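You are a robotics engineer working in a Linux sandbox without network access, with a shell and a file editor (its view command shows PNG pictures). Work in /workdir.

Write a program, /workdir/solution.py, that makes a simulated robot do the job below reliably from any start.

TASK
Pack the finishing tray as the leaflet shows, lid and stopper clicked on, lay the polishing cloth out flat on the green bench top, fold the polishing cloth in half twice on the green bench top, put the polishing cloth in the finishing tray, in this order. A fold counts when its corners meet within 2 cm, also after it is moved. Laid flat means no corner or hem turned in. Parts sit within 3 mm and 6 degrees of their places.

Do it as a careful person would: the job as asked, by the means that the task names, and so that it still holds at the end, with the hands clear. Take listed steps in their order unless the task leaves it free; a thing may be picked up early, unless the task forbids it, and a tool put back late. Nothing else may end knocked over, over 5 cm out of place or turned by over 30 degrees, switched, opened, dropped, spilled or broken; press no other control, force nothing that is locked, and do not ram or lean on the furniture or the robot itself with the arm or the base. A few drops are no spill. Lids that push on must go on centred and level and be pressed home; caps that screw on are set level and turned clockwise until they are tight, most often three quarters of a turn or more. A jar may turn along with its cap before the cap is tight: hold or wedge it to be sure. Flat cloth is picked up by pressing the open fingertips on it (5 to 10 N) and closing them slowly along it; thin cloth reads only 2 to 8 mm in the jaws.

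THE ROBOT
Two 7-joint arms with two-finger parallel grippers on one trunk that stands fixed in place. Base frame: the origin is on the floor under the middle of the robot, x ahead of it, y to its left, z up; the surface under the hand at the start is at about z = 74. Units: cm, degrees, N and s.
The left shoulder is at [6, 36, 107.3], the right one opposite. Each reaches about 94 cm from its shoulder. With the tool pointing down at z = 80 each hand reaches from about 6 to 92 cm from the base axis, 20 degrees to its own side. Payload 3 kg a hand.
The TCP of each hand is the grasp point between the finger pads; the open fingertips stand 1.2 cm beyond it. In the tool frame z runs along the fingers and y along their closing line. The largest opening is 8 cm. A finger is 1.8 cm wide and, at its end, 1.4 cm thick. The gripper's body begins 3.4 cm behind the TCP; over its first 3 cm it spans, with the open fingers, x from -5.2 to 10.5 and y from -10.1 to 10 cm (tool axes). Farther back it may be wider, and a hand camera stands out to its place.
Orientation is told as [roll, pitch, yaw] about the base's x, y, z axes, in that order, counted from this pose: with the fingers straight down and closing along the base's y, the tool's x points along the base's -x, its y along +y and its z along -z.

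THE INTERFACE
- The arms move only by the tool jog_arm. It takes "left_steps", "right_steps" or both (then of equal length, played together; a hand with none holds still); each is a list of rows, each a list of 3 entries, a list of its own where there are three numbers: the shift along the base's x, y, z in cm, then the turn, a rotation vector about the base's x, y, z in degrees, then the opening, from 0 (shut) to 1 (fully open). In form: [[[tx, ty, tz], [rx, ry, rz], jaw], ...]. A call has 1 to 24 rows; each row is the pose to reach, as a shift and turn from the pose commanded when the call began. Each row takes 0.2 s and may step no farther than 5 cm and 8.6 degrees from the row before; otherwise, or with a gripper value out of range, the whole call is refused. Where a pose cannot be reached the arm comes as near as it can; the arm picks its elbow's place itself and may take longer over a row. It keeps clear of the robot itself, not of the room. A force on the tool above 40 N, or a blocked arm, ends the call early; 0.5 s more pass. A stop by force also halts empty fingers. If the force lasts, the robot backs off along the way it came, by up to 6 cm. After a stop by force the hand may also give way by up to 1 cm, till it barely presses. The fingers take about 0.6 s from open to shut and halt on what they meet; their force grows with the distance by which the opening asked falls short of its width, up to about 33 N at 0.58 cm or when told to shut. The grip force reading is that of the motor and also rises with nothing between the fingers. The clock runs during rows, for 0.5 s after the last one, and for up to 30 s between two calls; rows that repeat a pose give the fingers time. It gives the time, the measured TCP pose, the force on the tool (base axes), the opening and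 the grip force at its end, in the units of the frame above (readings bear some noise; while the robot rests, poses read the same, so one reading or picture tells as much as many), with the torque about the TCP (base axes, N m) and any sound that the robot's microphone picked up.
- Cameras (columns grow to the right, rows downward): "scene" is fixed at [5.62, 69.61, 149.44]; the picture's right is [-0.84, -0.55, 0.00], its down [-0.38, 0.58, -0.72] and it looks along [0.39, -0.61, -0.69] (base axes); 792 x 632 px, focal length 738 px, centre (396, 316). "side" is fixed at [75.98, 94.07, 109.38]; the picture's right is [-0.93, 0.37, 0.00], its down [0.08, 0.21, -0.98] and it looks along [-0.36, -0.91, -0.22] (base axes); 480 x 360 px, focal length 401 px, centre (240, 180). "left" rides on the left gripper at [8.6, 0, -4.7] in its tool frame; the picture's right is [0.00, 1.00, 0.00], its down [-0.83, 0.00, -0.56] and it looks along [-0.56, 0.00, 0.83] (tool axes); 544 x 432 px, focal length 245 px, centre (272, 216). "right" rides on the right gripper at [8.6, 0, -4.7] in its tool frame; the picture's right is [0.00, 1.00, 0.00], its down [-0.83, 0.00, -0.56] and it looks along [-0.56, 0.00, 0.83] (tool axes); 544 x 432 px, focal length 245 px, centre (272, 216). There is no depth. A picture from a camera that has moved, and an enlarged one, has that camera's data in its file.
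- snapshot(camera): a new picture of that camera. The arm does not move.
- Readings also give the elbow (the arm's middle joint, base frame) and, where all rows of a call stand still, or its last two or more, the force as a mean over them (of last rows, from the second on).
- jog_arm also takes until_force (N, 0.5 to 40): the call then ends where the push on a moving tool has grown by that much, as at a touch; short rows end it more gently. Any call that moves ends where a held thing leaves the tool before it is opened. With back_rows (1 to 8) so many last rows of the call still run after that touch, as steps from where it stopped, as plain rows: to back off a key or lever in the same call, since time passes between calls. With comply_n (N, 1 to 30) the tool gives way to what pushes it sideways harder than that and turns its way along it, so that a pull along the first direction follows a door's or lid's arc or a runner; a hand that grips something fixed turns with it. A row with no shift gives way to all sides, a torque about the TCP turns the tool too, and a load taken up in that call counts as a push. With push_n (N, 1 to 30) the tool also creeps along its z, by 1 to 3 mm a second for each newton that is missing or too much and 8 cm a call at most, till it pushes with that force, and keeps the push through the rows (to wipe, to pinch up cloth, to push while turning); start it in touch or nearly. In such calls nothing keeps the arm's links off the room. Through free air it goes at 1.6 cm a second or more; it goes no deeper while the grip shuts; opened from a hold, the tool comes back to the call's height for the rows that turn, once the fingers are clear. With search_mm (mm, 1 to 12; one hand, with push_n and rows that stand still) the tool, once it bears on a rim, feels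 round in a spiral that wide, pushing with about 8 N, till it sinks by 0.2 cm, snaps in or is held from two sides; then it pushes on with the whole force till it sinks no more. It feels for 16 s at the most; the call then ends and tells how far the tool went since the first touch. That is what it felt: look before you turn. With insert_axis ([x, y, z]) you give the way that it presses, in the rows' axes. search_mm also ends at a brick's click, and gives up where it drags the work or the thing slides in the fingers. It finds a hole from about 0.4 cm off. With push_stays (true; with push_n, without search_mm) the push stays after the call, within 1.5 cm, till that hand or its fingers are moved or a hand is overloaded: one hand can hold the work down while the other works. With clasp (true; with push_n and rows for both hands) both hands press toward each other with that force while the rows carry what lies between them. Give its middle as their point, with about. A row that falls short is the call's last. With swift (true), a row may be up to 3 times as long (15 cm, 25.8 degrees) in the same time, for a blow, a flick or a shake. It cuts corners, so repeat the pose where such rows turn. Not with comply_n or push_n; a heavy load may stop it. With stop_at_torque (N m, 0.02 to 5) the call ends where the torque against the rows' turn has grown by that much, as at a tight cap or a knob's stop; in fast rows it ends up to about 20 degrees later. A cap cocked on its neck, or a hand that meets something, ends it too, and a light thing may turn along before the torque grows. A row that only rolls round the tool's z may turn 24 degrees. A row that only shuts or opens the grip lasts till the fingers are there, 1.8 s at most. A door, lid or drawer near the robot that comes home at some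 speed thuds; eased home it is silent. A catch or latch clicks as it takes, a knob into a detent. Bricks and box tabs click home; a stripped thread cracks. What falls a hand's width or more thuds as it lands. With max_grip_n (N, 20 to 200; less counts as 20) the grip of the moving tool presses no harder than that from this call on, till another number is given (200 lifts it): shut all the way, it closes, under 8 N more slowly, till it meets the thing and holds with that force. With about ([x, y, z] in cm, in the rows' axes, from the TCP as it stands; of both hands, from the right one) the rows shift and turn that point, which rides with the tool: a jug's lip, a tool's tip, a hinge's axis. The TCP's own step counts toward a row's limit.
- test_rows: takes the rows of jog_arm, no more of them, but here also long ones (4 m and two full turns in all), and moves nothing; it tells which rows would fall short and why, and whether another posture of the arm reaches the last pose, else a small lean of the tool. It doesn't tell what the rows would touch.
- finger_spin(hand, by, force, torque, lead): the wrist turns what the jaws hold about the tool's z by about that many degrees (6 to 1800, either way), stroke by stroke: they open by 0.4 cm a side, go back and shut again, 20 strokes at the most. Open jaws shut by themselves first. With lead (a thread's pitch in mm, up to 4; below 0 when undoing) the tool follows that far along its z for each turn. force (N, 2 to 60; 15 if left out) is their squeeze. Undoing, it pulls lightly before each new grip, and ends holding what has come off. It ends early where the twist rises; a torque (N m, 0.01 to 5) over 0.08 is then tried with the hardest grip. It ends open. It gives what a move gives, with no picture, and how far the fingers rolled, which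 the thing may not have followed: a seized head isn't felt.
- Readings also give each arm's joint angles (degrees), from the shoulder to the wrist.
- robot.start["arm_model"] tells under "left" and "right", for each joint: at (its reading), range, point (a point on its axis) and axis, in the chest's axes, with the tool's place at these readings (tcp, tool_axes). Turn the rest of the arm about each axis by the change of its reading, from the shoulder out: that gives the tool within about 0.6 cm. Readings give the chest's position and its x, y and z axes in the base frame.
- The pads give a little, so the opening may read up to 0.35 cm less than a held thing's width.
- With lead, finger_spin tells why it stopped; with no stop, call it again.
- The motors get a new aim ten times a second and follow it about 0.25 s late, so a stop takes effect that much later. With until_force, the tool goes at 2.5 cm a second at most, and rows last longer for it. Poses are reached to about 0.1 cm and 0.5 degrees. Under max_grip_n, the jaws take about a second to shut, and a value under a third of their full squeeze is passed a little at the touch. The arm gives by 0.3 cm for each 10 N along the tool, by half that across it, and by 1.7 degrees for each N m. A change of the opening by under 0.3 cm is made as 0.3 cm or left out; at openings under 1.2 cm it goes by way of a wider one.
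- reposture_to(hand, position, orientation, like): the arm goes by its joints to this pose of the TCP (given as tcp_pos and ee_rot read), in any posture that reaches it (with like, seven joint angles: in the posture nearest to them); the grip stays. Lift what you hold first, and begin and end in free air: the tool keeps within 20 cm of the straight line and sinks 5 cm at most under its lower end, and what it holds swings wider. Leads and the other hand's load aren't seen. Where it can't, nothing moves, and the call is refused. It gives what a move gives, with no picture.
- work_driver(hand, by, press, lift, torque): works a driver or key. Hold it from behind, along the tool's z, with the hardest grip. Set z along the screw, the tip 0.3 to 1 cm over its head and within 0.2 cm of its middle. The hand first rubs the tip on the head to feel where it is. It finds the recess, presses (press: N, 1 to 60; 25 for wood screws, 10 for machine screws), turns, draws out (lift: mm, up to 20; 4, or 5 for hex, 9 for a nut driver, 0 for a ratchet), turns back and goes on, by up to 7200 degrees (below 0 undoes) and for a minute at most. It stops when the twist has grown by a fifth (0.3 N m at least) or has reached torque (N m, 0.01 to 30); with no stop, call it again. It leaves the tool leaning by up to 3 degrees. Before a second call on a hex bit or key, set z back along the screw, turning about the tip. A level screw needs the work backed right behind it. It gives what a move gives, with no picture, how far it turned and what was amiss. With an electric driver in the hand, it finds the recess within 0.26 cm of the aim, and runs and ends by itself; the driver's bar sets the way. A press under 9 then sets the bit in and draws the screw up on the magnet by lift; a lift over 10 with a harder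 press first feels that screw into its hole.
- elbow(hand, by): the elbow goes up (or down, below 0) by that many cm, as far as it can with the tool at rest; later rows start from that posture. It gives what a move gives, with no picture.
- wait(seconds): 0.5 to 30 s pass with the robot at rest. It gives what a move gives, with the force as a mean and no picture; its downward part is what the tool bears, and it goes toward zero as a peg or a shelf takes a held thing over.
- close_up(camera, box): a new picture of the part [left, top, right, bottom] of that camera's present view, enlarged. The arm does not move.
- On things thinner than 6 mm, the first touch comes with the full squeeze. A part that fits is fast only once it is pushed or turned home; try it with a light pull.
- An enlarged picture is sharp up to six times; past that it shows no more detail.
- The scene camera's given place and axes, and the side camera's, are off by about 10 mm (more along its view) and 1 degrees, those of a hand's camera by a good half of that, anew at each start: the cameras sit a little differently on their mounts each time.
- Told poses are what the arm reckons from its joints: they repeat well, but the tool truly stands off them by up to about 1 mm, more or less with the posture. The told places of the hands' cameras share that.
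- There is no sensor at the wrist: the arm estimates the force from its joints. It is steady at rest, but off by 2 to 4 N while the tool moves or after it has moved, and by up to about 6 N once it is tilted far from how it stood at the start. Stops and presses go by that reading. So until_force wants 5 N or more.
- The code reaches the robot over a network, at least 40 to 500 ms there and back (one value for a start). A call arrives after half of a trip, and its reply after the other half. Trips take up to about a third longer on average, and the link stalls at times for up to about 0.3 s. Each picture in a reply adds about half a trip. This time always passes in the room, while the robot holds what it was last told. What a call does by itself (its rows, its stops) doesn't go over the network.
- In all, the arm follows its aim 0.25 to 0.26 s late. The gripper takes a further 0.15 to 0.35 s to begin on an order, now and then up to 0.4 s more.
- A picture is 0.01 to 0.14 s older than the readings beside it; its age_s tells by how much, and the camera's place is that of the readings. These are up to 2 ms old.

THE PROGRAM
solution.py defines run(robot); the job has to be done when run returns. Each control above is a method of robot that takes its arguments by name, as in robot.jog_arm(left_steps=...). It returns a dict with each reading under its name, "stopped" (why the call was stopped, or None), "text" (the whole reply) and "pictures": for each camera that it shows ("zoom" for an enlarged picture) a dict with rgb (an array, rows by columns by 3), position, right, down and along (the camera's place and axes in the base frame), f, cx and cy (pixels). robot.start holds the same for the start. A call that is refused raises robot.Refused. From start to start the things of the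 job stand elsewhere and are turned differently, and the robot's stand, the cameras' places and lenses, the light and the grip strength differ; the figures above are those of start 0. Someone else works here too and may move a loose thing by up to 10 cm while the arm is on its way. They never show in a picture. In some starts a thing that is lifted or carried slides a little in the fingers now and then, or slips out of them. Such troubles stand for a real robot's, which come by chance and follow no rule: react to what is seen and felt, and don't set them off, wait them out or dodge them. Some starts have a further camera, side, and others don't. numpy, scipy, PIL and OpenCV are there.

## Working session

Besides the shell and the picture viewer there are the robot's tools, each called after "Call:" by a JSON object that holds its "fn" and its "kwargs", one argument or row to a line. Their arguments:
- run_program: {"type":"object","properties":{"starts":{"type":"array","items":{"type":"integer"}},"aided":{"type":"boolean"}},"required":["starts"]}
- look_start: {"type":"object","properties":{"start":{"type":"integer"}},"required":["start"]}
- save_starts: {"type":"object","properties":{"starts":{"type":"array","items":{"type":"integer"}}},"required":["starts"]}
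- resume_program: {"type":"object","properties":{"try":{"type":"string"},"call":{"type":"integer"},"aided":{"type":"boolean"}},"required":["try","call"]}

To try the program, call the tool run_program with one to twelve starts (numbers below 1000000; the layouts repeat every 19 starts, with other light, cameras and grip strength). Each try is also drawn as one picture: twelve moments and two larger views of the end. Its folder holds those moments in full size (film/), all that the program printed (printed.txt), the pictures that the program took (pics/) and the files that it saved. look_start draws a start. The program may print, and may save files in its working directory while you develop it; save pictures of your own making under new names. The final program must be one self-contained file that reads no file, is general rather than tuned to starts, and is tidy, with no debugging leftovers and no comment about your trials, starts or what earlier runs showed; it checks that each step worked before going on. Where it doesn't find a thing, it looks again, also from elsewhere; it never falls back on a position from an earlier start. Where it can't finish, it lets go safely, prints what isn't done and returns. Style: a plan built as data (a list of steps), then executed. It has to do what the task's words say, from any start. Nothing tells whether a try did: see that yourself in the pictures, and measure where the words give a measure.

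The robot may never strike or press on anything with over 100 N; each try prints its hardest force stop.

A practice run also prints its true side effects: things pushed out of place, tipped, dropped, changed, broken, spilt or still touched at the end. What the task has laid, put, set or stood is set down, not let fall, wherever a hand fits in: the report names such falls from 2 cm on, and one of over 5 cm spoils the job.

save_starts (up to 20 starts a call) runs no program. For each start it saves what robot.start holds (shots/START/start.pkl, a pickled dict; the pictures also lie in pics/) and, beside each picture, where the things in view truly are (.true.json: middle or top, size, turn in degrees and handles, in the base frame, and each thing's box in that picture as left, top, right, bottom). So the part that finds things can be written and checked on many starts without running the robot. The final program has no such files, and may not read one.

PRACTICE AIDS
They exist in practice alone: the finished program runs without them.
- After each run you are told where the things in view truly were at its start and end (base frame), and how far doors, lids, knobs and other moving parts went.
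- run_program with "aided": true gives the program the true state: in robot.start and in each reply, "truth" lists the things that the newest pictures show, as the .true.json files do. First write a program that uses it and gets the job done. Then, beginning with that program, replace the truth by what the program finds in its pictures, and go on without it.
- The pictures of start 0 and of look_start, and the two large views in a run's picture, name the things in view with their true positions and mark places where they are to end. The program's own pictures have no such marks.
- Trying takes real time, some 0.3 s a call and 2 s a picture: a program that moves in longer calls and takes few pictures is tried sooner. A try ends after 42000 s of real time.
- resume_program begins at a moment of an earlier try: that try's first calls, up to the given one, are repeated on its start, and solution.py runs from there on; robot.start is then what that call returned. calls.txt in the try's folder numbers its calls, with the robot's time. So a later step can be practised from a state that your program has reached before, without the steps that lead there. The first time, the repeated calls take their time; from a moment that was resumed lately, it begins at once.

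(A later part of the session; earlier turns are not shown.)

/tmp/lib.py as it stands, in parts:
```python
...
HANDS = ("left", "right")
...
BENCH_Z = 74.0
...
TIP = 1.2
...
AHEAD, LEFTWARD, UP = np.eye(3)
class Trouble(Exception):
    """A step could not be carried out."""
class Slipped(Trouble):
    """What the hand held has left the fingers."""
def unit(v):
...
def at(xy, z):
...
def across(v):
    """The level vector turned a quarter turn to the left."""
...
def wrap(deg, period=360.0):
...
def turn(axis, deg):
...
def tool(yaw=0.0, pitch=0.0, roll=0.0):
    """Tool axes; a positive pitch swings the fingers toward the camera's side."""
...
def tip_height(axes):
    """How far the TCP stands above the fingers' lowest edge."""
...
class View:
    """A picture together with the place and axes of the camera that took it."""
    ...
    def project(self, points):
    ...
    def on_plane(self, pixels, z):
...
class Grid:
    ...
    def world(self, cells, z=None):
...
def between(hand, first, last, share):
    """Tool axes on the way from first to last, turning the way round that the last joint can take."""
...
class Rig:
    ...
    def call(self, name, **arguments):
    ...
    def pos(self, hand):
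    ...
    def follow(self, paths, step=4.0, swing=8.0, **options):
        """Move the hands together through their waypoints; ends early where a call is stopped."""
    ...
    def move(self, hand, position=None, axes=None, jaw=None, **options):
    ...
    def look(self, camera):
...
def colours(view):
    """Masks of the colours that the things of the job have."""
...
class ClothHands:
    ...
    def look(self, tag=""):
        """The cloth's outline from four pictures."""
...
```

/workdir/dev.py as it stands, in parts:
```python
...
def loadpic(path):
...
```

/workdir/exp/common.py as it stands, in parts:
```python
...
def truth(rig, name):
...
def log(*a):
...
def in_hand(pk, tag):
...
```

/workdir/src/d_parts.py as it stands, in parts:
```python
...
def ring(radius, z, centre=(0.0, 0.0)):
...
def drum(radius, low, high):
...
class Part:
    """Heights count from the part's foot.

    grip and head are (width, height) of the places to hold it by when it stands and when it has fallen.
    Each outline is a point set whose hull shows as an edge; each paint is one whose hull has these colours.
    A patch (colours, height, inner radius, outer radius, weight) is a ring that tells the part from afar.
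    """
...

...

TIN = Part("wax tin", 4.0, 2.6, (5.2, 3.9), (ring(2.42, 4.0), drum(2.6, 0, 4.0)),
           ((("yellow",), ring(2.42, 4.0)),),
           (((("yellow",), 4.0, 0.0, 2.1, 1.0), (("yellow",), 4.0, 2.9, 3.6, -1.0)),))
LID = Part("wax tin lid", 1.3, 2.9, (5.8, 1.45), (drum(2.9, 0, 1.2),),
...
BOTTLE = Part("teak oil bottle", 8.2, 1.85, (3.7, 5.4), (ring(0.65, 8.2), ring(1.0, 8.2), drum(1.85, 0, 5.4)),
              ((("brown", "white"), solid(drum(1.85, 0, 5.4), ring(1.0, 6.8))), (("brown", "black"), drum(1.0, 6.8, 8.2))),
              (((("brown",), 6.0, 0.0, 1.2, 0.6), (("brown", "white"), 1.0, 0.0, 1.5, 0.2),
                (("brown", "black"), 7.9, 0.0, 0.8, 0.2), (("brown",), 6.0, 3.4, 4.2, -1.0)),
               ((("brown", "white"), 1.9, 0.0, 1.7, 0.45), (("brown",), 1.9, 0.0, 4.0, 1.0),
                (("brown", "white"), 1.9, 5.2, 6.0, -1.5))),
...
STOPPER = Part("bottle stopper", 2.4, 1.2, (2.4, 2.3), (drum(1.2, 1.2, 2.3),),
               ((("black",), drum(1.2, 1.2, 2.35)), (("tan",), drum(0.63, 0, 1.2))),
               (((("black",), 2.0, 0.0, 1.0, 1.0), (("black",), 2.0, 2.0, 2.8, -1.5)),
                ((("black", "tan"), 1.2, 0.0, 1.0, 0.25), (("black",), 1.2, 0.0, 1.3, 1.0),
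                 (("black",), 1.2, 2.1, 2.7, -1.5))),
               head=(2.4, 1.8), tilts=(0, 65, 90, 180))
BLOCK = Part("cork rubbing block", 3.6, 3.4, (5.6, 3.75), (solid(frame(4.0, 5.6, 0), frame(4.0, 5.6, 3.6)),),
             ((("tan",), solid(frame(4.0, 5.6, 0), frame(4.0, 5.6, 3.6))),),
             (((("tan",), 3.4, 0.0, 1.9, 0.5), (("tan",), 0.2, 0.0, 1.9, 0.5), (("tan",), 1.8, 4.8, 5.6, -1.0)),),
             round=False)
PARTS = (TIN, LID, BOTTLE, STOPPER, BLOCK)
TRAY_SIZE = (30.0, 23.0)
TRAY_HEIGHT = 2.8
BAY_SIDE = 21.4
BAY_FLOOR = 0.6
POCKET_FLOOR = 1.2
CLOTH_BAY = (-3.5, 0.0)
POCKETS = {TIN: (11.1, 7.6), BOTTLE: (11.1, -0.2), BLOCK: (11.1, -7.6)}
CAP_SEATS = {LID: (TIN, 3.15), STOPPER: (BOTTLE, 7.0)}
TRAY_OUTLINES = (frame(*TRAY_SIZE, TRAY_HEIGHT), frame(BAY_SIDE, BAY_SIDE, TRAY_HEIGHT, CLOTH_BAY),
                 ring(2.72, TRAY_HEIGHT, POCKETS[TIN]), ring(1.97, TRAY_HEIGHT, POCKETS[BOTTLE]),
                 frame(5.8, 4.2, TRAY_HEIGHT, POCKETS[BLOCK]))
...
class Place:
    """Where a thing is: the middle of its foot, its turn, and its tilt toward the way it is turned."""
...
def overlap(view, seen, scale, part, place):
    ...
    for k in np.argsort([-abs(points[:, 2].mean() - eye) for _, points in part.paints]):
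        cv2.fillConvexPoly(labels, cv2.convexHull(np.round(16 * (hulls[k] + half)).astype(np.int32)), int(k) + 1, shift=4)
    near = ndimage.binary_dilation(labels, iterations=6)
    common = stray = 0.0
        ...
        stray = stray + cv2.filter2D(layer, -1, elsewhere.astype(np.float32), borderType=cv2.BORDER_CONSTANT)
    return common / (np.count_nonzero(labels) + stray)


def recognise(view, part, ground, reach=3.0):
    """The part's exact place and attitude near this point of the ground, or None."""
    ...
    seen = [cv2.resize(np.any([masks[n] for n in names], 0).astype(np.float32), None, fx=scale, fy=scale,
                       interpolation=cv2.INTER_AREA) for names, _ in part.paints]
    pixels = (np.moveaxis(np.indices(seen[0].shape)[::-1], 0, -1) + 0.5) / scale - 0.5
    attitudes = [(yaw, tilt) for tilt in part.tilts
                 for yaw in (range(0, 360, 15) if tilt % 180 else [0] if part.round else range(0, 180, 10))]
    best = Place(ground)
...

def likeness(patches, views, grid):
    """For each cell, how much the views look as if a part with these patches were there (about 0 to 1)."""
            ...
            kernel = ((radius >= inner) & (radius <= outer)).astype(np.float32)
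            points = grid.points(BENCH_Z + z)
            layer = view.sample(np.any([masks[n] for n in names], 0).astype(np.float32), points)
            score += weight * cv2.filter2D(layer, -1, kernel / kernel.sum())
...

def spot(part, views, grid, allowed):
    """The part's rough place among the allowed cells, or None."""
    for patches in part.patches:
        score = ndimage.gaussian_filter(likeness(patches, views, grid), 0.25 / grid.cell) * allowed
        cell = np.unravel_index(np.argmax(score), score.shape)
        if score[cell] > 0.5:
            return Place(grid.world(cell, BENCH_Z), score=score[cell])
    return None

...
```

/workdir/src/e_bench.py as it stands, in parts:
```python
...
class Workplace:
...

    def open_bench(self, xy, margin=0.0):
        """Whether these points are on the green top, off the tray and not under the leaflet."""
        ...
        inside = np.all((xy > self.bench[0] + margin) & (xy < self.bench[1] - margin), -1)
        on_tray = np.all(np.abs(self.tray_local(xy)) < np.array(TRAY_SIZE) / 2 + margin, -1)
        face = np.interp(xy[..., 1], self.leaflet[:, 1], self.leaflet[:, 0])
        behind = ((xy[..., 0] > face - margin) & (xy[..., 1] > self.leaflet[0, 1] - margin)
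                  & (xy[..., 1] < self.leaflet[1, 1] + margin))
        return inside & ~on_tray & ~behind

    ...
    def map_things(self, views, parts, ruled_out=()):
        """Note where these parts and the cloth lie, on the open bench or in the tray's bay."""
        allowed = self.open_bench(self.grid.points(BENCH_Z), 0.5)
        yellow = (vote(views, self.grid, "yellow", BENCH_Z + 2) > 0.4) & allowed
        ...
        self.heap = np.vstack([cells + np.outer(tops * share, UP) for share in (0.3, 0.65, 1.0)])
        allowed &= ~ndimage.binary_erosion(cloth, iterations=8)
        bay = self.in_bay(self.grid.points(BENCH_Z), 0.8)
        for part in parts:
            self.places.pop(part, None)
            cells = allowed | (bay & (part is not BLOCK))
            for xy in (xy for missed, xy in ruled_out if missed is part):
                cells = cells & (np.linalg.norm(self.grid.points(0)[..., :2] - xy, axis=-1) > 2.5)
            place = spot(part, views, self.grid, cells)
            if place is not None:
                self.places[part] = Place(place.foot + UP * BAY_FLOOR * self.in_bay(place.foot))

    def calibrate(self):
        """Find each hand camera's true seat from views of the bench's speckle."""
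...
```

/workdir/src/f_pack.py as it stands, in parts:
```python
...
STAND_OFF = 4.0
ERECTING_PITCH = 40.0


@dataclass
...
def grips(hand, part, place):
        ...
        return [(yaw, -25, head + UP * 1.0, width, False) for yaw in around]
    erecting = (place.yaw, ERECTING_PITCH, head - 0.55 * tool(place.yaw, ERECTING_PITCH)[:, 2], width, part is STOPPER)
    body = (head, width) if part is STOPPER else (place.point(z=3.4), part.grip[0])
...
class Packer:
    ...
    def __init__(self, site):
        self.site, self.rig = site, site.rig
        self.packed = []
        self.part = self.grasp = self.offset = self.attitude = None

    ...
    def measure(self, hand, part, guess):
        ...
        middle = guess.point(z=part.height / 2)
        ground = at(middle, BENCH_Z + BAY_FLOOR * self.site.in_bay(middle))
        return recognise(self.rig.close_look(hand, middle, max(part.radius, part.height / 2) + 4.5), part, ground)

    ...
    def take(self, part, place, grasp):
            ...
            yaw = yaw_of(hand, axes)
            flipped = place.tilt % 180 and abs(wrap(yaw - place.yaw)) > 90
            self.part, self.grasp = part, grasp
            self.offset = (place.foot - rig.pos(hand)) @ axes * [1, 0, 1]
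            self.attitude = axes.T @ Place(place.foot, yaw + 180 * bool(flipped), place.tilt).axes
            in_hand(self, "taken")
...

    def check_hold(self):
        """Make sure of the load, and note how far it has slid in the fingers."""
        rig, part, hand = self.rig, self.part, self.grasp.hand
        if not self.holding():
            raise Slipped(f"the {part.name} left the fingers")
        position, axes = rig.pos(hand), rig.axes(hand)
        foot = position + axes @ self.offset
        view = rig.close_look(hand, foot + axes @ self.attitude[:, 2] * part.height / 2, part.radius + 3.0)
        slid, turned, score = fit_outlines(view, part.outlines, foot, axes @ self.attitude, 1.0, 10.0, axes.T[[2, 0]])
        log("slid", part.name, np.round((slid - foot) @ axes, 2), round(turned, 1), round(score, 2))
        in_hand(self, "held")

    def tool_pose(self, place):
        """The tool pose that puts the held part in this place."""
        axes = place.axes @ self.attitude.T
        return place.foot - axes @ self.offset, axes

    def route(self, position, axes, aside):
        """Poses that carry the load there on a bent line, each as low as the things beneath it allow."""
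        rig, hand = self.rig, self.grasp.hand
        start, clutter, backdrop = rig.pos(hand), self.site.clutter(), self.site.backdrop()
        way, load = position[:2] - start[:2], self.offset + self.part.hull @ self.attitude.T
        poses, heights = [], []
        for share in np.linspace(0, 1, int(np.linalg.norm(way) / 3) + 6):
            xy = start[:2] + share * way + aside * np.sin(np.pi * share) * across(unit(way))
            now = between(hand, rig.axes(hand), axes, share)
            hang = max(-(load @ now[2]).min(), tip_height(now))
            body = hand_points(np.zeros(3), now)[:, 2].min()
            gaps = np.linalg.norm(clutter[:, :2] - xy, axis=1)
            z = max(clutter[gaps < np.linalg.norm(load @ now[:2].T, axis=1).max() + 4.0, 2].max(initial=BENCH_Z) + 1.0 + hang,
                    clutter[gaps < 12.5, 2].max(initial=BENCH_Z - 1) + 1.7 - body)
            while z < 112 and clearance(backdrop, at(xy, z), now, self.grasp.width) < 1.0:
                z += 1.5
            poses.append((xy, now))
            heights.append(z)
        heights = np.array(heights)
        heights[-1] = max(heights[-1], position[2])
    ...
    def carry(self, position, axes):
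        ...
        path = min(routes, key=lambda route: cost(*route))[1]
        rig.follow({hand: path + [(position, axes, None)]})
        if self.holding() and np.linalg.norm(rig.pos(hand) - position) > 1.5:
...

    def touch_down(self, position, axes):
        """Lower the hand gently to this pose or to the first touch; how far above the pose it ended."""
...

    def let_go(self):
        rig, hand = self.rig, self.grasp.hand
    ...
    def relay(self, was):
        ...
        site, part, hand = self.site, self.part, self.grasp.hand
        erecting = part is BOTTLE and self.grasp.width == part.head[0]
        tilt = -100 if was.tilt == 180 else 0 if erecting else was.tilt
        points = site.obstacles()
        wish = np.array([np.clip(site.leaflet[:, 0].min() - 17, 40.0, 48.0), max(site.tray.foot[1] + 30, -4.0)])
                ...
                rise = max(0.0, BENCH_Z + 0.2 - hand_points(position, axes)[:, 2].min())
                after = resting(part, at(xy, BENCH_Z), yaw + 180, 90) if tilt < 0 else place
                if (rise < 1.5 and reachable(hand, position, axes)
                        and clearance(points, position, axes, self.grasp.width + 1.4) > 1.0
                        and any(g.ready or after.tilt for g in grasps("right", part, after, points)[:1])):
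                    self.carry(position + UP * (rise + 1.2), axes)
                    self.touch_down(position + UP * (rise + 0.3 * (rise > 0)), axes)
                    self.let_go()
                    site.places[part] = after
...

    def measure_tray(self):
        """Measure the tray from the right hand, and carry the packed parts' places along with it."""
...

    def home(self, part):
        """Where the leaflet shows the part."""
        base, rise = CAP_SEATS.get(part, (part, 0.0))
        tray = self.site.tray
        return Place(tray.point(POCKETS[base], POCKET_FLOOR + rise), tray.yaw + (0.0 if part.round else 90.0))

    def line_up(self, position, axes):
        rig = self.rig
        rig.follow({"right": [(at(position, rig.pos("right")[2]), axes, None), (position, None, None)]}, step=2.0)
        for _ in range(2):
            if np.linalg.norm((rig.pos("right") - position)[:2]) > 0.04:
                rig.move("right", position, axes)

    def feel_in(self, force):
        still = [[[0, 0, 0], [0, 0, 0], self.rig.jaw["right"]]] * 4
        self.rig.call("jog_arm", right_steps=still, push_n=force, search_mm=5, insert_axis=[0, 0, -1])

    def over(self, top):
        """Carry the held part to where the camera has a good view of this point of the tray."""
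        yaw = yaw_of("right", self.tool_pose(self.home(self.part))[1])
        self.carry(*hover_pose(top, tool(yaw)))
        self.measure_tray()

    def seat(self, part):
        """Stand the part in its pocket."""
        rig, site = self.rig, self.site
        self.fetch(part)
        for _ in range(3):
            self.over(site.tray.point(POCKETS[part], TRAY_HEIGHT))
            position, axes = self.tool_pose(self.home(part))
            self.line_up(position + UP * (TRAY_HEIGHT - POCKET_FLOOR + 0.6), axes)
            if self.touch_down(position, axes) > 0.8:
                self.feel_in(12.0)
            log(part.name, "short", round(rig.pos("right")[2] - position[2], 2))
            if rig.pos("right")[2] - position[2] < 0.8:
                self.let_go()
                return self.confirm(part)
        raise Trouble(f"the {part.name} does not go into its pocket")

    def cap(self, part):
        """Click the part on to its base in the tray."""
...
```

View /workdir/v/a.png

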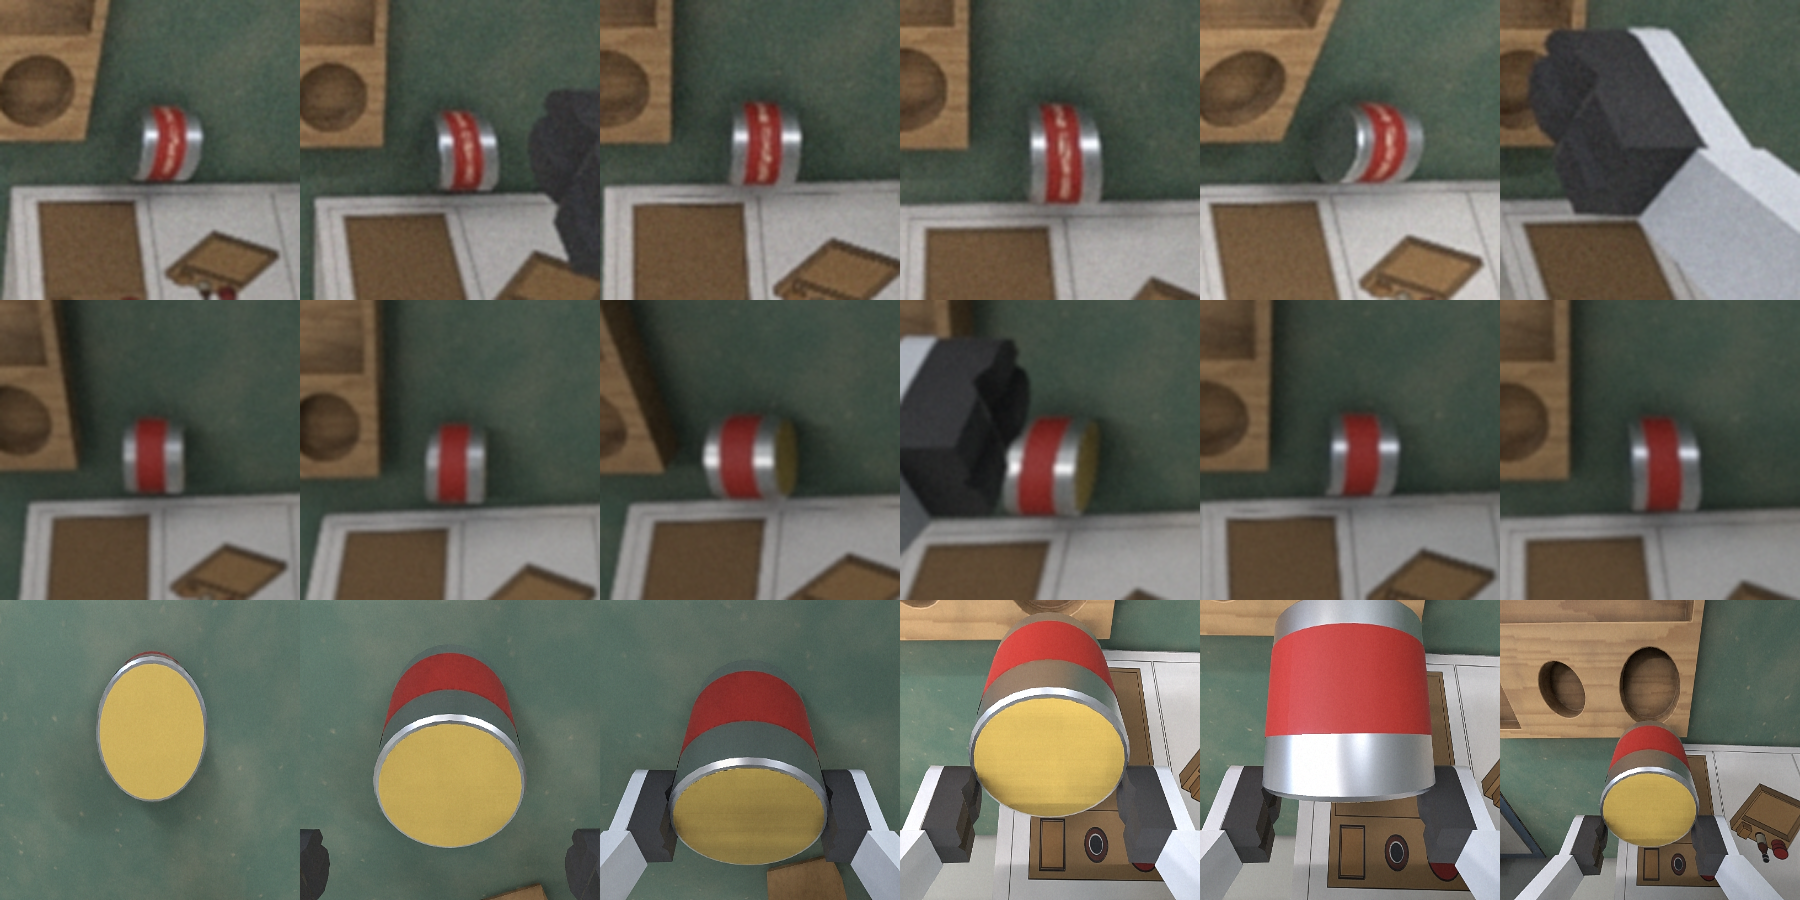

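```bash
cd /workdir && cp -r src src_old2 && python3 - <<'E'
import re
def sub(path, old, new, count=1):
    s=open(path).read()
    assert old in s, (path, old[:60])
    open(path,'w').write(s.replace(old,new,count))
# ---- parts
p='src/d_parts.py'
sub(p,'''TIN = Part("wax tin", 4.0, 2.6, (5.2, 3.9), (ring(2.42, 4.0), drum(2.6, 0, 4.0)),
           ((("yellow",), ring(2.42, 4.0)),),
           (((("yellow",), 4.0, 0.0, 2.1, 1.0), (("yellow",), 4.0, 2.9, 3.6, -1.0)),))''',
'''TIN = Part("wax tin", 4.0, 2.6, (5.2, 3.2), (ring(2.42, 4.0), drum(2.6, 0, 4.0)),
           ((("yellow",), ring(2.42, 4.0)), (("red",), drum(2.6, 0.9, 2.9)),
            ((), drum(2.6, 0, 0.9)), ((), drum(2.6, 2.9, 4.0))),
           (((("yellow",), 4.0, 0.0, 2.1, 1.0), (("yellow",), 4.0, 2.9, 3.6, -1.0)),
            ((("red",), 3.6, 0.0, 0.9, 1.3), (("red",), 3.6, 1.9, 2.8, -1.2))),
           head=(5.2, 2.0), tilts=(0, 90))''')
sub(p,'(5.6, 3.75)','(5.6, 3.2)')
sub(p,'''Each outline is a point set whose hull shows as an edge; each paint is one whose hull has these colours.''',
'''Each outline is a point set whose hull shows as an edge; each paint is one whose hull has these colours
    (none for bare metal).''')
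sub(p,'''        cv2.fillConvexPoly(labels, cv2.convexHull(np.round(16 * (hulls[k] + half)).astype(np.int32)), int(k) + 1, shift=4)
''','''        corners = cv2.convexHull(np.round(16 * (hulls[k] + half)).astype(np.int32))
        cv2.fillConvexPoly(labels, corners, int(k) + 1 if part.paints[k][0] else 0, shift=4)
''')
sub(p,'''    return common / (np.count_nonzero(labels) + stray)''','''    return common / (np.count_nonzero(labels) + stray + 1e-6)''')
sub(p,'''interpolation=cv2.INTER_AREA) for names, _ in part.paints]''','''interpolation=cv2.INTER_AREA) for names, _ in part.paints if names]''')
sub(p,'''def recognise(view, part, ground, reach=3.0):''','''def recognise(view, part, ground, reach=3.0, tilts=None):''')
sub(p,'''for tilt in part.tilts
''','''for tilt in tilts or part.tilts
''')
sub(p,'''def likeness(patches, views, grid):''','''def likeness(patches, views, grid, ground):''')
sub(p,'''            points = grid.points(BENCH_Z + z)
            layer''','''            points = ground + UP * z
            layer''')
sub(p,'''def spot(part, views, grid, allowed):
    """The part's rough place among the allowed cells, or None."""
    for patches in part.patches:
        score = ndimage.gaussian_filter(likeness(patches, views, grid), 0.25 / grid.cell) * allowed
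        cell = np.unravel_index(np.argmax(score), score.shape)
        if score[cell] > 0.5:
            return Place(grid.world(cell, BENCH_Z), score=score[cell])
    return None''','''def spot(part, views, grid, ground, allowed):
    """The part's rough place among the allowed points of the ground, or None."""
    for patches in part.patches:
        score = ndimage.gaussian_filter(likeness(patches, views, grid, ground), 0.25 / grid.cell) * allowed
        cell = np.unravel_index(np.argmax(score), score.shape)
        if score[cell] > 0.5:
            return Place(ground[cell], score=score[cell])
    return None''')
# ---- bench
p='src/e_bench.py'
sub(p,'''    def open_bench(self, xy, margin=0.0):''','''    def on_tray(self, xy, margin=0.0):
        return np.all(np.abs(self.tray_local(xy)) < np.array(TRAY_SIZE) / 2 + margin, -1)

    def ground(self, xy):
        """The points of the bench, the tray's bay or its pocketed shelf on which things would rest here."""
        xy = np.asarray(xy, float)[..., :2]
        shelf = self.tray_local(xy)[..., 0] > CLOTH_BAY[0] + BAY_SIDE / 2
        z = BENCH_Z + self.on_tray(xy) * np.where(shelf, TRAY_HEIGHT, BAY_FLOOR)
        return np.concatenate([xy, z[..., None]], -1)

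    def open_bench(self, xy, margin=0.0):''')
sub(p,'''        on_tray = np.all(np.abs(self.tray_local(xy)) < np.array(TRAY_SIZE) / 2 + margin, -1)
        face''','''        face''')
sub(p,'''return inside & ~on_tray & ~behind''','''return inside & ~self.on_tray(xy, margin) & ~behind''')
s=open(p).read()
a=s.index('        allowed &= ~ndimage.binary_erosion(cloth'); b=s.index('    def calibrate')
s=s[:a]+'''        allowed &= ~ndimage.binary_erosion(cloth, iterations=8)
        self.places = {part: place for part, place in self.places.items() if part not in parts}
        for part in sorted(parts, key=lambda part: part is TIN):
            cells = allowed | (self.on_tray(ground, -0.8) & (part is not BLOCK))
            taken = [(place.foot, other.radius + 1.0) for other, place in self.places.items()]
            for xy, radius in taken + [(xy, 2.5) for missed, xy in ruled_out if missed is part]:
                cells = cells & (np.linalg.norm(ground[..., :2] - xy[:2], axis=-1) > radius)
            place = spot(part, views, self.grid, ground, cells)
            if place is not None:
                self.places[part] = place

'''+s[b:]
s=s.replace('''        """Note where these parts and the cloth lie, on the open bench or in the tray's bay."""
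        allowed = self.open_bench(self.grid.points(BENCH_Z), 0.5)''','''        """Note where these parts and the cloth lie, on the open bench or on the tray."""
        ground = self.ground(self.grid.points(BENCH_Z))
        allowed = self.open_bench(ground, 0.5)''')
open(p,'w').write(s)
# ---- packing
p='src/f_pack.py'
sub(p,'''    erecting = (place.yaw,''','''    if part is TIN:
        return [(place.yaw + 180, -10, head + UP * 0.5, width, False)] + [
            (place.yaw + side, pitch, head + UP * 1.0, part.height, False) for side in (90, -90) for pitch in (15, -15)]
    erecting = (place.yaw,''')
sub(p,'''        ground = at(middle, BENCH_Z + BAY_FLOOR * self.site.in_bay(middle))
        return recognise(self.rig.close_look(hand, middle, max(part.radius, part.height / 2) + 4.5), part, ground)''',
'''        view = self.rig.close_look(hand, middle, max(part.radius, part.height / 2) + 4.5)
        return recognise(view, part, self.site.ground(middle))''')
sub(p,'''            flipped = place.tilt % 180 and abs(wrap(yaw - place.yaw)) > 90
''','''            quarters = round(wrap(place.yaw - yaw) / 90) if place.tilt % 180 else 0
''')
sub(p,'''Place(place.foot, yaw + 180 * bool(flipped), place.tilt).axes''','''Place(place.foot, yaw + 90 * quarters, place.tilt).axes''')
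s=open(p).read()
a=s.index('    def check_hold'); b=s.index('    def tool_pose')
s=s[:a]+'''    def check_hold(self):
        """Make sure of the load, and allow for how far it has slid in the fingers."""
        rig, part, hand = self.rig, self.part, self.grasp.hand
        if not self.holding():
            raise Slipped(f"the {part.name} left the fingers")
        position, axes = rig.pos(hand), rig.axes(hand)
        foot = position + axes @ self.offset
        view = rig.close_look(hand, foot + axes @ self.attitude[:, 2] * part.height / 2, part.radius + 3.5)
        slid, turned, score = fit_outlines(view, part.outlines, foot, axes @ self.attitude, 1.6, 15.0, axes.T[[2, 0]])
        log("slid", part.name, np.round((slid - foot) @ axes, 2), round(turned, 1), round(score, 2))
        in_hand(self, "held")
        if score > 0.25 and (np.linalg.norm(slid - foot) > 0.3 or abs(turned) > 4):
            self.offset, self.attitude = (slid - position) @ axes, turn(LEFTWARD, turned) @ self.attitude

'''+s[b:]
a=s.index('    def route'); b=s.index('        heights = np.array(heights)')
s=s[:a]+'''    def route(self, position, axes, aside):
        """Poses that carry the load there on a bent line, each as low as the things beneath it allow."""
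        rig, hand = self.rig, self.grasp.hand
        start, clutter, obstacles = rig.pos(hand), self.site.clutter(), self.site.obstacles()
        way, load = position[:2] - start[:2], self.offset + self.part.hull @ self.attitude.T
        poses, heights = [], []
        for share in np.linspace(0, 1, int(np.linalg.norm(way) / 2.5) + 6):
            xy = start[:2] + share * way + aside * np.sin(np.pi * share) * across(unit(way))
            now = between(hand, rig.axes(hand), axes, share)
            hang = max(-(load @ now[2]).min(), tip_height(now), -hand_points(np.zeros(3), now)[:, 2].min())
            beneath = np.linalg.norm(clutter[:, :2] - xy, axis=1) < np.linalg.norm(load @ now[:2].T, axis=1).max() + 1.5
            z = clutter[beneath, 2].max(initial=BENCH_Z) + CARRY_GAP + hang
            near = obstacles[np.linalg.norm(obstacles[:, :2] - xy, axis=1) < 30]
            while z < 112 and clearance(near, at(xy, z), now, self.grasp.width) < 1.2:
                z += 0.8
            poses.append((xy, now))
            heights.append(z)
'''+s[b:]
s=s.replace('''rig.follow({hand: path + [(position, axes, None)]})''','''rig.follow({hand: path + [(position, axes, None)]}, step=3.0)''')
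s=s.replace('ERECTING_PITCH = 40.0\n','ERECTING_PITCH = 40.0\nCARRY_GAP = 1.4\n')
a=s.index('    def touch_down'); b=s.index('    def let_go')
s=s[:a]+'''    def touch_down(self, hand, position, axes):
        """Lower the hand gently to the first touch, at most a little past this pose; how far above it that was."""
        self.rig.move(hand, position - UP * 1.3, axes, step=0.3, until_force=6.0)
        return self.rig.pos(hand)[2] - position[2]

'''+s[b:]
s=s.replace('''        erecting = part is BOTTLE and self.grasp.width == part.head[0]
        tilt = -100 if was.tilt == 180 else 0 if erecting else was.tilt
''','''        erecting = was.tilt == 90 and part is not STOPPER and self.grasp.width == part.head[0]
        tilt = -100 if was.tilt == 180 else was.tilt if not erecting else 35 if part is TIN else 0
''')
s=s.replace('''                after = resting(part, at(xy, BENCH_Z), yaw + 180, 90) if tilt < 0 else place
''','''                after = resting(part, at(xy, BENCH_Z), yaw + 180 * (tilt < 0), 90 if tilt < 0 else 0 if erecting else tilt)
''')
s=s.replace('''                    self.carry(position + UP * (rise + 1.2), axes)
                    self.touch_down(position + UP * (rise + 0.3 * (rise > 0)), axes)
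''','''                    self.carry(position + UP * (rise + CARRY_GAP), axes)
                    self.touch_down(hand, position + UP * (rise + 1.3 * (rise > 0)), axes)
''')
a=s.index('    def measure_tray')
s=s[:a]+'''    def home(self, part):
        """Where the leaflet shows the part."""
        if part in CAP_SEATS:
            base, rise = CAP_SEATS[part]
            return Place(self.site.places[base].foot + UP * rise, self.site.tray.yaw)
        tray = self.site.tray
        return Place(tray.point(POCKETS[part], POCKET_FLOOR), tray.yaw + (0.0 if part.round else 90.0))

    def measure_tray(self):
        """Measure the tray from the right hand, and carry the packed parts' places along with it."""
        site = self.site
        view = self.rig.look("right")
        tray = refine(view, TRAY_OUTLINES[1:], site.tray, 0.8, 1.0)
        log("tray", tray)
        if tray.score < 0.15:
            return False
        site.tray = tray
        for part in self.packed:
            site.places[part] = self.home(part)
        return True

    def inspect(self, part):
        """Look down on the part's place with the empty right hand; the enlarged picture of it."""
        site = self.site
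        for _ in range(2):
            top = self.home(part).point(z=part.height)
            site.travel("right", *hover_pose(top, tool(site.tray.yaw)), jaw=1.0, height=max(top[2] + HOVER, 91.0))
            if self.measure_tray():
                return self.rig.close_look("right", self.home(part).point(z=part.height / 2), part.radius + 4.0)
            site.map_fixtures(site.overview())
            site.park("left")
        raise Trouble("the tray cannot be measured")

    def sighted(self, part, view):
        """Whether the picture shows the part in its place; its exact place is then noted."""
        home = self.home(part)
        seen = refine(view, part.outlines, home, 0.6)
        share = painted_share(view, part, seen)
        log("sighted", part.name, np.round(seen.foot - home.foot, 2), round(seen.score, 2), round(share, 2), truth(self.rig, part.name))
        if seen.score < 0.2 or share < 0.6 or np.linalg.norm(seen.foot - home.foot) > 0.45:
            return False
        self.site.places[part] = seen
        return True

    def insert(self, part, home):
        """Lower the held part into its pocket, or on to its base, and let go of it."""
        rig = self.rig
        base, rise = CAP_SEATS.get(part, (None, POCKET_FLOOR))
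        depth = (base.height if base else TRAY_HEIGHT) - rise
        position, axes = self.tool_pose(home)
        self.carry(position + UP * (depth + CARRY_GAP), axes)
        position, axes = self.tool_pose(home)
        for _ in range(3):
            rig.move("right", position + UP * (depth + 0.5), axes, step=1.0)
            if np.linalg.norm((rig.pos("right") - position)[:2]) < 0.06:
                break
        if self.touch_down("right", position, axes) > depth / 2:
            self.push(12.0, search_mm=5, insert_axis=[0, 0, -1])
        log(part.name, "short", round(rig.pos("right")[2] - position[2], 2), rig.heard)
        if not -1.0 < rig.pos("right")[2] - position[2] < depth / 2:
            rig.move("right", rig.pos("right") + UP * 2.5)
            raise Trouble(f"the {part.name} does not go into its place")
        self.let_go()

    def push(self, force, **search):
        still = [[[0, 0, 0], [0, 0, 0], self.rig.jaw["right"]]] * 8
        self.rig.call("jog_arm", right_steps=still, push_n=force, **search)

    def press_home(self, part, home):
        """Press on the middle of the cap with the shut fingertips until it clicks."""
        rig, axes = self.rig, tool(home.yaw)
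        position = home.point(z=part.height + TIP)
        rig.follow({"right": [(position + UP * 5, axes, 0.0)] + [(position + UP * 1.2, axes, 0.0)] * 2}, step=2.0)
        if abs(self.touch_down("right", position, axes)) < 0.9:
            for force in (18.0, 30.0):
                if "snap" not in rig.heard:
                    self.push(force)
        log(part.name, "pressed", round(rig.pos("right")[2] - position[2], 2), rig.heard)
        rig.move("right", position + UP * 4)

    def pack(self, part):
        """Put the part where the leaflet shows it, and click it on if it is a cap."""
        rig, site = self.rig, self.site
        view = self.inspect(part)
        if part in CAP_SEATS:
            base = CAP_SEATS[part][0]
            site.places[base] = refine(view, base.outlines, site.places[base], 0.4)
        home, rig.heard = self.home(part), ""
        if part not in self.tried or not self.sighted(part, view):
            self.tried.add(part)
            self.fetch(part)
            rig.heard = ""
            self.insert(part, home)
        if part in CAP_SEATS and "snap" not in rig.heard:
            self.press_home(part, home)
        if "snap" in rig.heard:
            self.clicked.add(part)
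        if not self.sighted(part, self.inspect(part)):
            raise Trouble(f"the {part.name} does not sit in its place")
        if part in CAP_SEATS and part not in self.clicked:
            raise Trouble(f"the {part.name} has not clicked on")
        self.packed.append(part)

    def put_aside(self):
        """After a failed step, set down what the hand may still hold."""
        if self.part is not None and self.holding():
            self.relay(Place(np.zeros(3)))
        self.part = None
'''
s=s.replace('''        self.packed = []
''','''        self.packed, self.tried, self.clicked = [], set(), set()
''')
open(p,'w').write(s)
sub('src/d_parts.py','''def recognise(''','''def painted_share(view, part, place):
    """How much of the part's first paint shows its colours in the picture."""
    names, points = part.paints[0]
    inside = np.zeros(view.rgb.shape[:2], np.uint8)
    cv2.fillConvexPoly(inside, cv2.convexHull(view.project(place.foot + points @ place.axes.T).astype(np.int32)), 1)
    masks = colours(view)
    return np.any([masks[name][inside > 0] for name in names], 0).mean()


def recognise(''')
sub('src/d_parts.py','''def recognise(view, part, ground, reach=3.0, tilts=None):''','''def recognise(view, part, ground, reach=3.0):''')
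sub('src/d_parts.py','''for tilt in tilts or part.tilts''','''for tilt in part.tilts''')
E
cat > t9.py <<'E'
from dev import *
# the tin, upright and lying, and the confirm pictures
def site_of(run):
    S=pickle.load(open(f'runs/{run}/site.pkl','rb')); return S
def V(run,f):
    S=site_of(run); p=loadpic(f); 
    h='left' if '_left' in f or (('zoom' in f) and p.get('camera','')=='left') else 'right'
    return View(p,S['corr'][h],S['gain'][h])
for run,c in (('038_start2',(67.4,-10.8)),('038_start4',(66.0,-30.7))):
    for f in sorted(glob.glob(f'runs/{run}/pics/*_right.png'))[-4:]:
        print(run,f[-14:],recognise(V(run,f),TIN,at(np.array(c)+1,74)))
    S=site_of(run); site=Workplace(None); site.bench,site.leaflet,site.tray=S['bench'],S['leaflet'],Place(*S['tray'])
    fs=sorted(glob.glob(f'runs/{run}/pics/*_right.png')+glob.glob(f'runs/{run}/pics/*_left.png'))[-12:]
    for k in (0,4,8):
        site.map_things([V(run,f) for f in fs[k:k+4]],PARTS); print({p.name:(pl.foot.round(1),round(pl.score,2)) for p,pl in site.places.items()})
    print(site.leaflet)
    pl=recognise(V(run,fs[-1]),TIN,at(np.array(c)+1,74))
    if pl: print([(h,[(round(g.cost,1),g.width) for g in grasps(h,TIN,pl,site.obstacles(TIN))]) for h in HANDS])
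for run in ('038_start3','038_start4','038_start5'):
    f=sorted(glob.glob(f'runs/{run}/pics/*_zoom.png'))[0]; v=V(run,f); g=v.on_plane(np.array(v.rgb.shape[1::-1])/2,76); print(recognise(v,TIN,at(g,74)))
E
python3 t9.py; grep -h "measured wax tin P" runs/038_start{3,4,5}/log.txt | cut -c1-200
```

```text
038_start2 /287_right.png Place(foot=array([ 67.25, -12.81,  76.6 ]), yaw=np.float64(84.21996728368357), tilt=90, score=np.float64(0.3574773245268196))
038_start2 /290_right.png Place(foot=array([ 67.15, -12.92,  76.6 ]), yaw=np.float64(84.30559739799938), tilt=90, score=np.float64(0.35294835901679517))
038_start2 /293_right.png Place(foot=array([ 67.45, -13.82,  76.6 ]), yaw=np.float64(92.52608837231607), tilt=90, score=np.float64(0.3323722853103049))
038_start2 /297_right.png None
{'wax tin lid': (array([49.5, 39.2, 74. ]), np.float64(0.99)), 'teak oil bottle': (array([65.8, 48.8, 74. ]), np.float64(0.84)), 'bottle stopper': (array([46.2, 15.8, 74. ]), np.float64(0.8)), 'cork rubbing block': (array([61.8, 20.8, 74. ]), np.float64(0.99)), 'wax tin': (array([ 65., -11.,  74.]), np.float64(0.95))}
{'wax tin lid': (array([49.5, 39.2, 74. ]), np.float64(0.99)), 'teak oil bottle': (array([66.2, 49.5, 74. ]), np.float64(0.66)), 'bottle stopper': (array([46.2, 15.8, 74. ]), np.float64(0.8)), 'cork rubbing block': (array([61.8, 20.8, 74. ]), np.float64(0.99)), 'wax tin': (array([ 64.8, -10.8,  74. ]), np.float64(0.93))}
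{'wax tin lid': (array([49.5, 39.2, 74. ]), np.float64(0.99)), 'teak oil bottle': (array([65.8, 48.8, 74. ]), np.float64(0.84)), 'bottle stopper': (array([46.2, 15.8, 74. ]), np.float64(0.88)), 'cork rubbing block': (array([61.5, 20.5, 74. ]), np.float64(0.99)), 'wax tin': (array([60.8, 35.8, 74. ]), np.float64(0.54))}
[[ 72.98 -21.  ]
 [ 72.25  21.  ]]
038_start4 /065_right.png Place(foot=array([ 66.22, -28.82,  76.6 ]), yaw=np.float64(269.571849428421), tilt=90, score=np.float64(0.35913035174047253))
038_start4 /069_right.png Place(foot=array([ 66.38, -28.86,  76.6 ]), yaw=np.float64(264.3484124551573), tilt=90, score=np.float64(0.39205327476451246))
038_start4 /072_right.png Place(foot=array([ 66.14, -32.66,  76.6 ]), yaw=np.float64(84.26278234084147), tilt=90, score=np.float64(0.3556657072390835))
038_start4 /076_right.png Place(foot=array([ 66.18, -32.69,  76.6 ]), yaw=np.float64(84.04870705505198), tilt=90, score=np.float64(0.3630232789481194))
{'wax tin lid': (array([40. , 18.5, 74. ]), np.float64(0.99)), 'teak oil bottle': (array([61.8, 27. , 74. ]), np.float64(0.88)), 'bottle stopper': (array([55.2, 25.5, 74. ]), np.float64(0.75)), 'cork rubbing block': (array([50.2,  2.8, 74. ]), np.float64(0.99)), 'wax tin': (array([ 67.2, -31. ,  74. ]), np.float64(1.09))}
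{'wax tin lid': (array([39.8, 18.5, 74. ]), np.float64(0.99)), 'teak oil bottle': (array([62., 27., 74.]), np.float64(0.84)), 'bottle stopper': (array([55.2, 25.5, 74. ]), np.float64(0.82)), 'cork rubbing block': (array([50.5,  2.8, 74. ]), np.float64(0.99)), 'wax tin': (array([ 67.2, -31.5,  74. ]), np.float64(1.11))}
{'wax tin lid': (array([40. , 18.5, 74. ]), np.float64(0.99)), 'teak oil bottle': (array([61.8, 27.5, 74. ]), np.float64(0.87)), 'bottle stopper': (array([55.2, 25.5, 74. ]), np.float64(0.83)), 'cork rubbing block': (array([50.5,  2.8, 74. ]), np.float64(0.99)), 'wax tin': (array([65.8, 18.8, 74. ]), np.float64(0.54))}
[[ 71.77 -41.75]
 [ 70.33   0.5 ]]
[('left', []), ('right', [(np.float64(7.1), 4.0), (np.float64(7.9), 4.0), (np.float64(12.3), 4.0)])]
Place(foot=array([41.26,  6.08, 74.  ]), yaw=np.float64(0.0), tilt=0, score=np.float64(0.3473041088077209))
Place(foot=array([46.81, 28.77, 74.  ]), yaw=np.float64(0.0), tilt=0, score=np.float64(0.33895025883357305))
Place(foot=array([39.15, 30.12, 74.  ]), yaw=np.float64(0.0), tilt=0, score=np.float64(0.34313585418114256))
measured wax tin Place(foot=array([41.27,  6.07, 74.  ]), yaw=np.float64(0.0), tilt=0, score=np.float64(0.3473413222821952)) {'centre': [41.2, 6.1, 76.0], 'yaw': 160.0, 'tilt': 0, 'foot_top_z': [74.0,
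measured wax tin Place(foot=array([46.81, 28.77, 74.  ]), yaw=np.float64(0.0), tilt=0, score=np.float64(0.3387232458780664)) {'centre': [46.9, 28.8, 76.0], 'yaw': 95.0, 'tilt': 0, 'foot_top_z': [74.0,
measured wax tin Place(foot=array([39.15, 30.12, 74.  ]), yaw=np.float64(0.0), tilt=0, score=np.float64(0.34327030207907216)) {'centre': [39.2, 30.2, 76.0], 'yaw': 126.0, 'tilt': 0, 'foot_top_z': [74.
```

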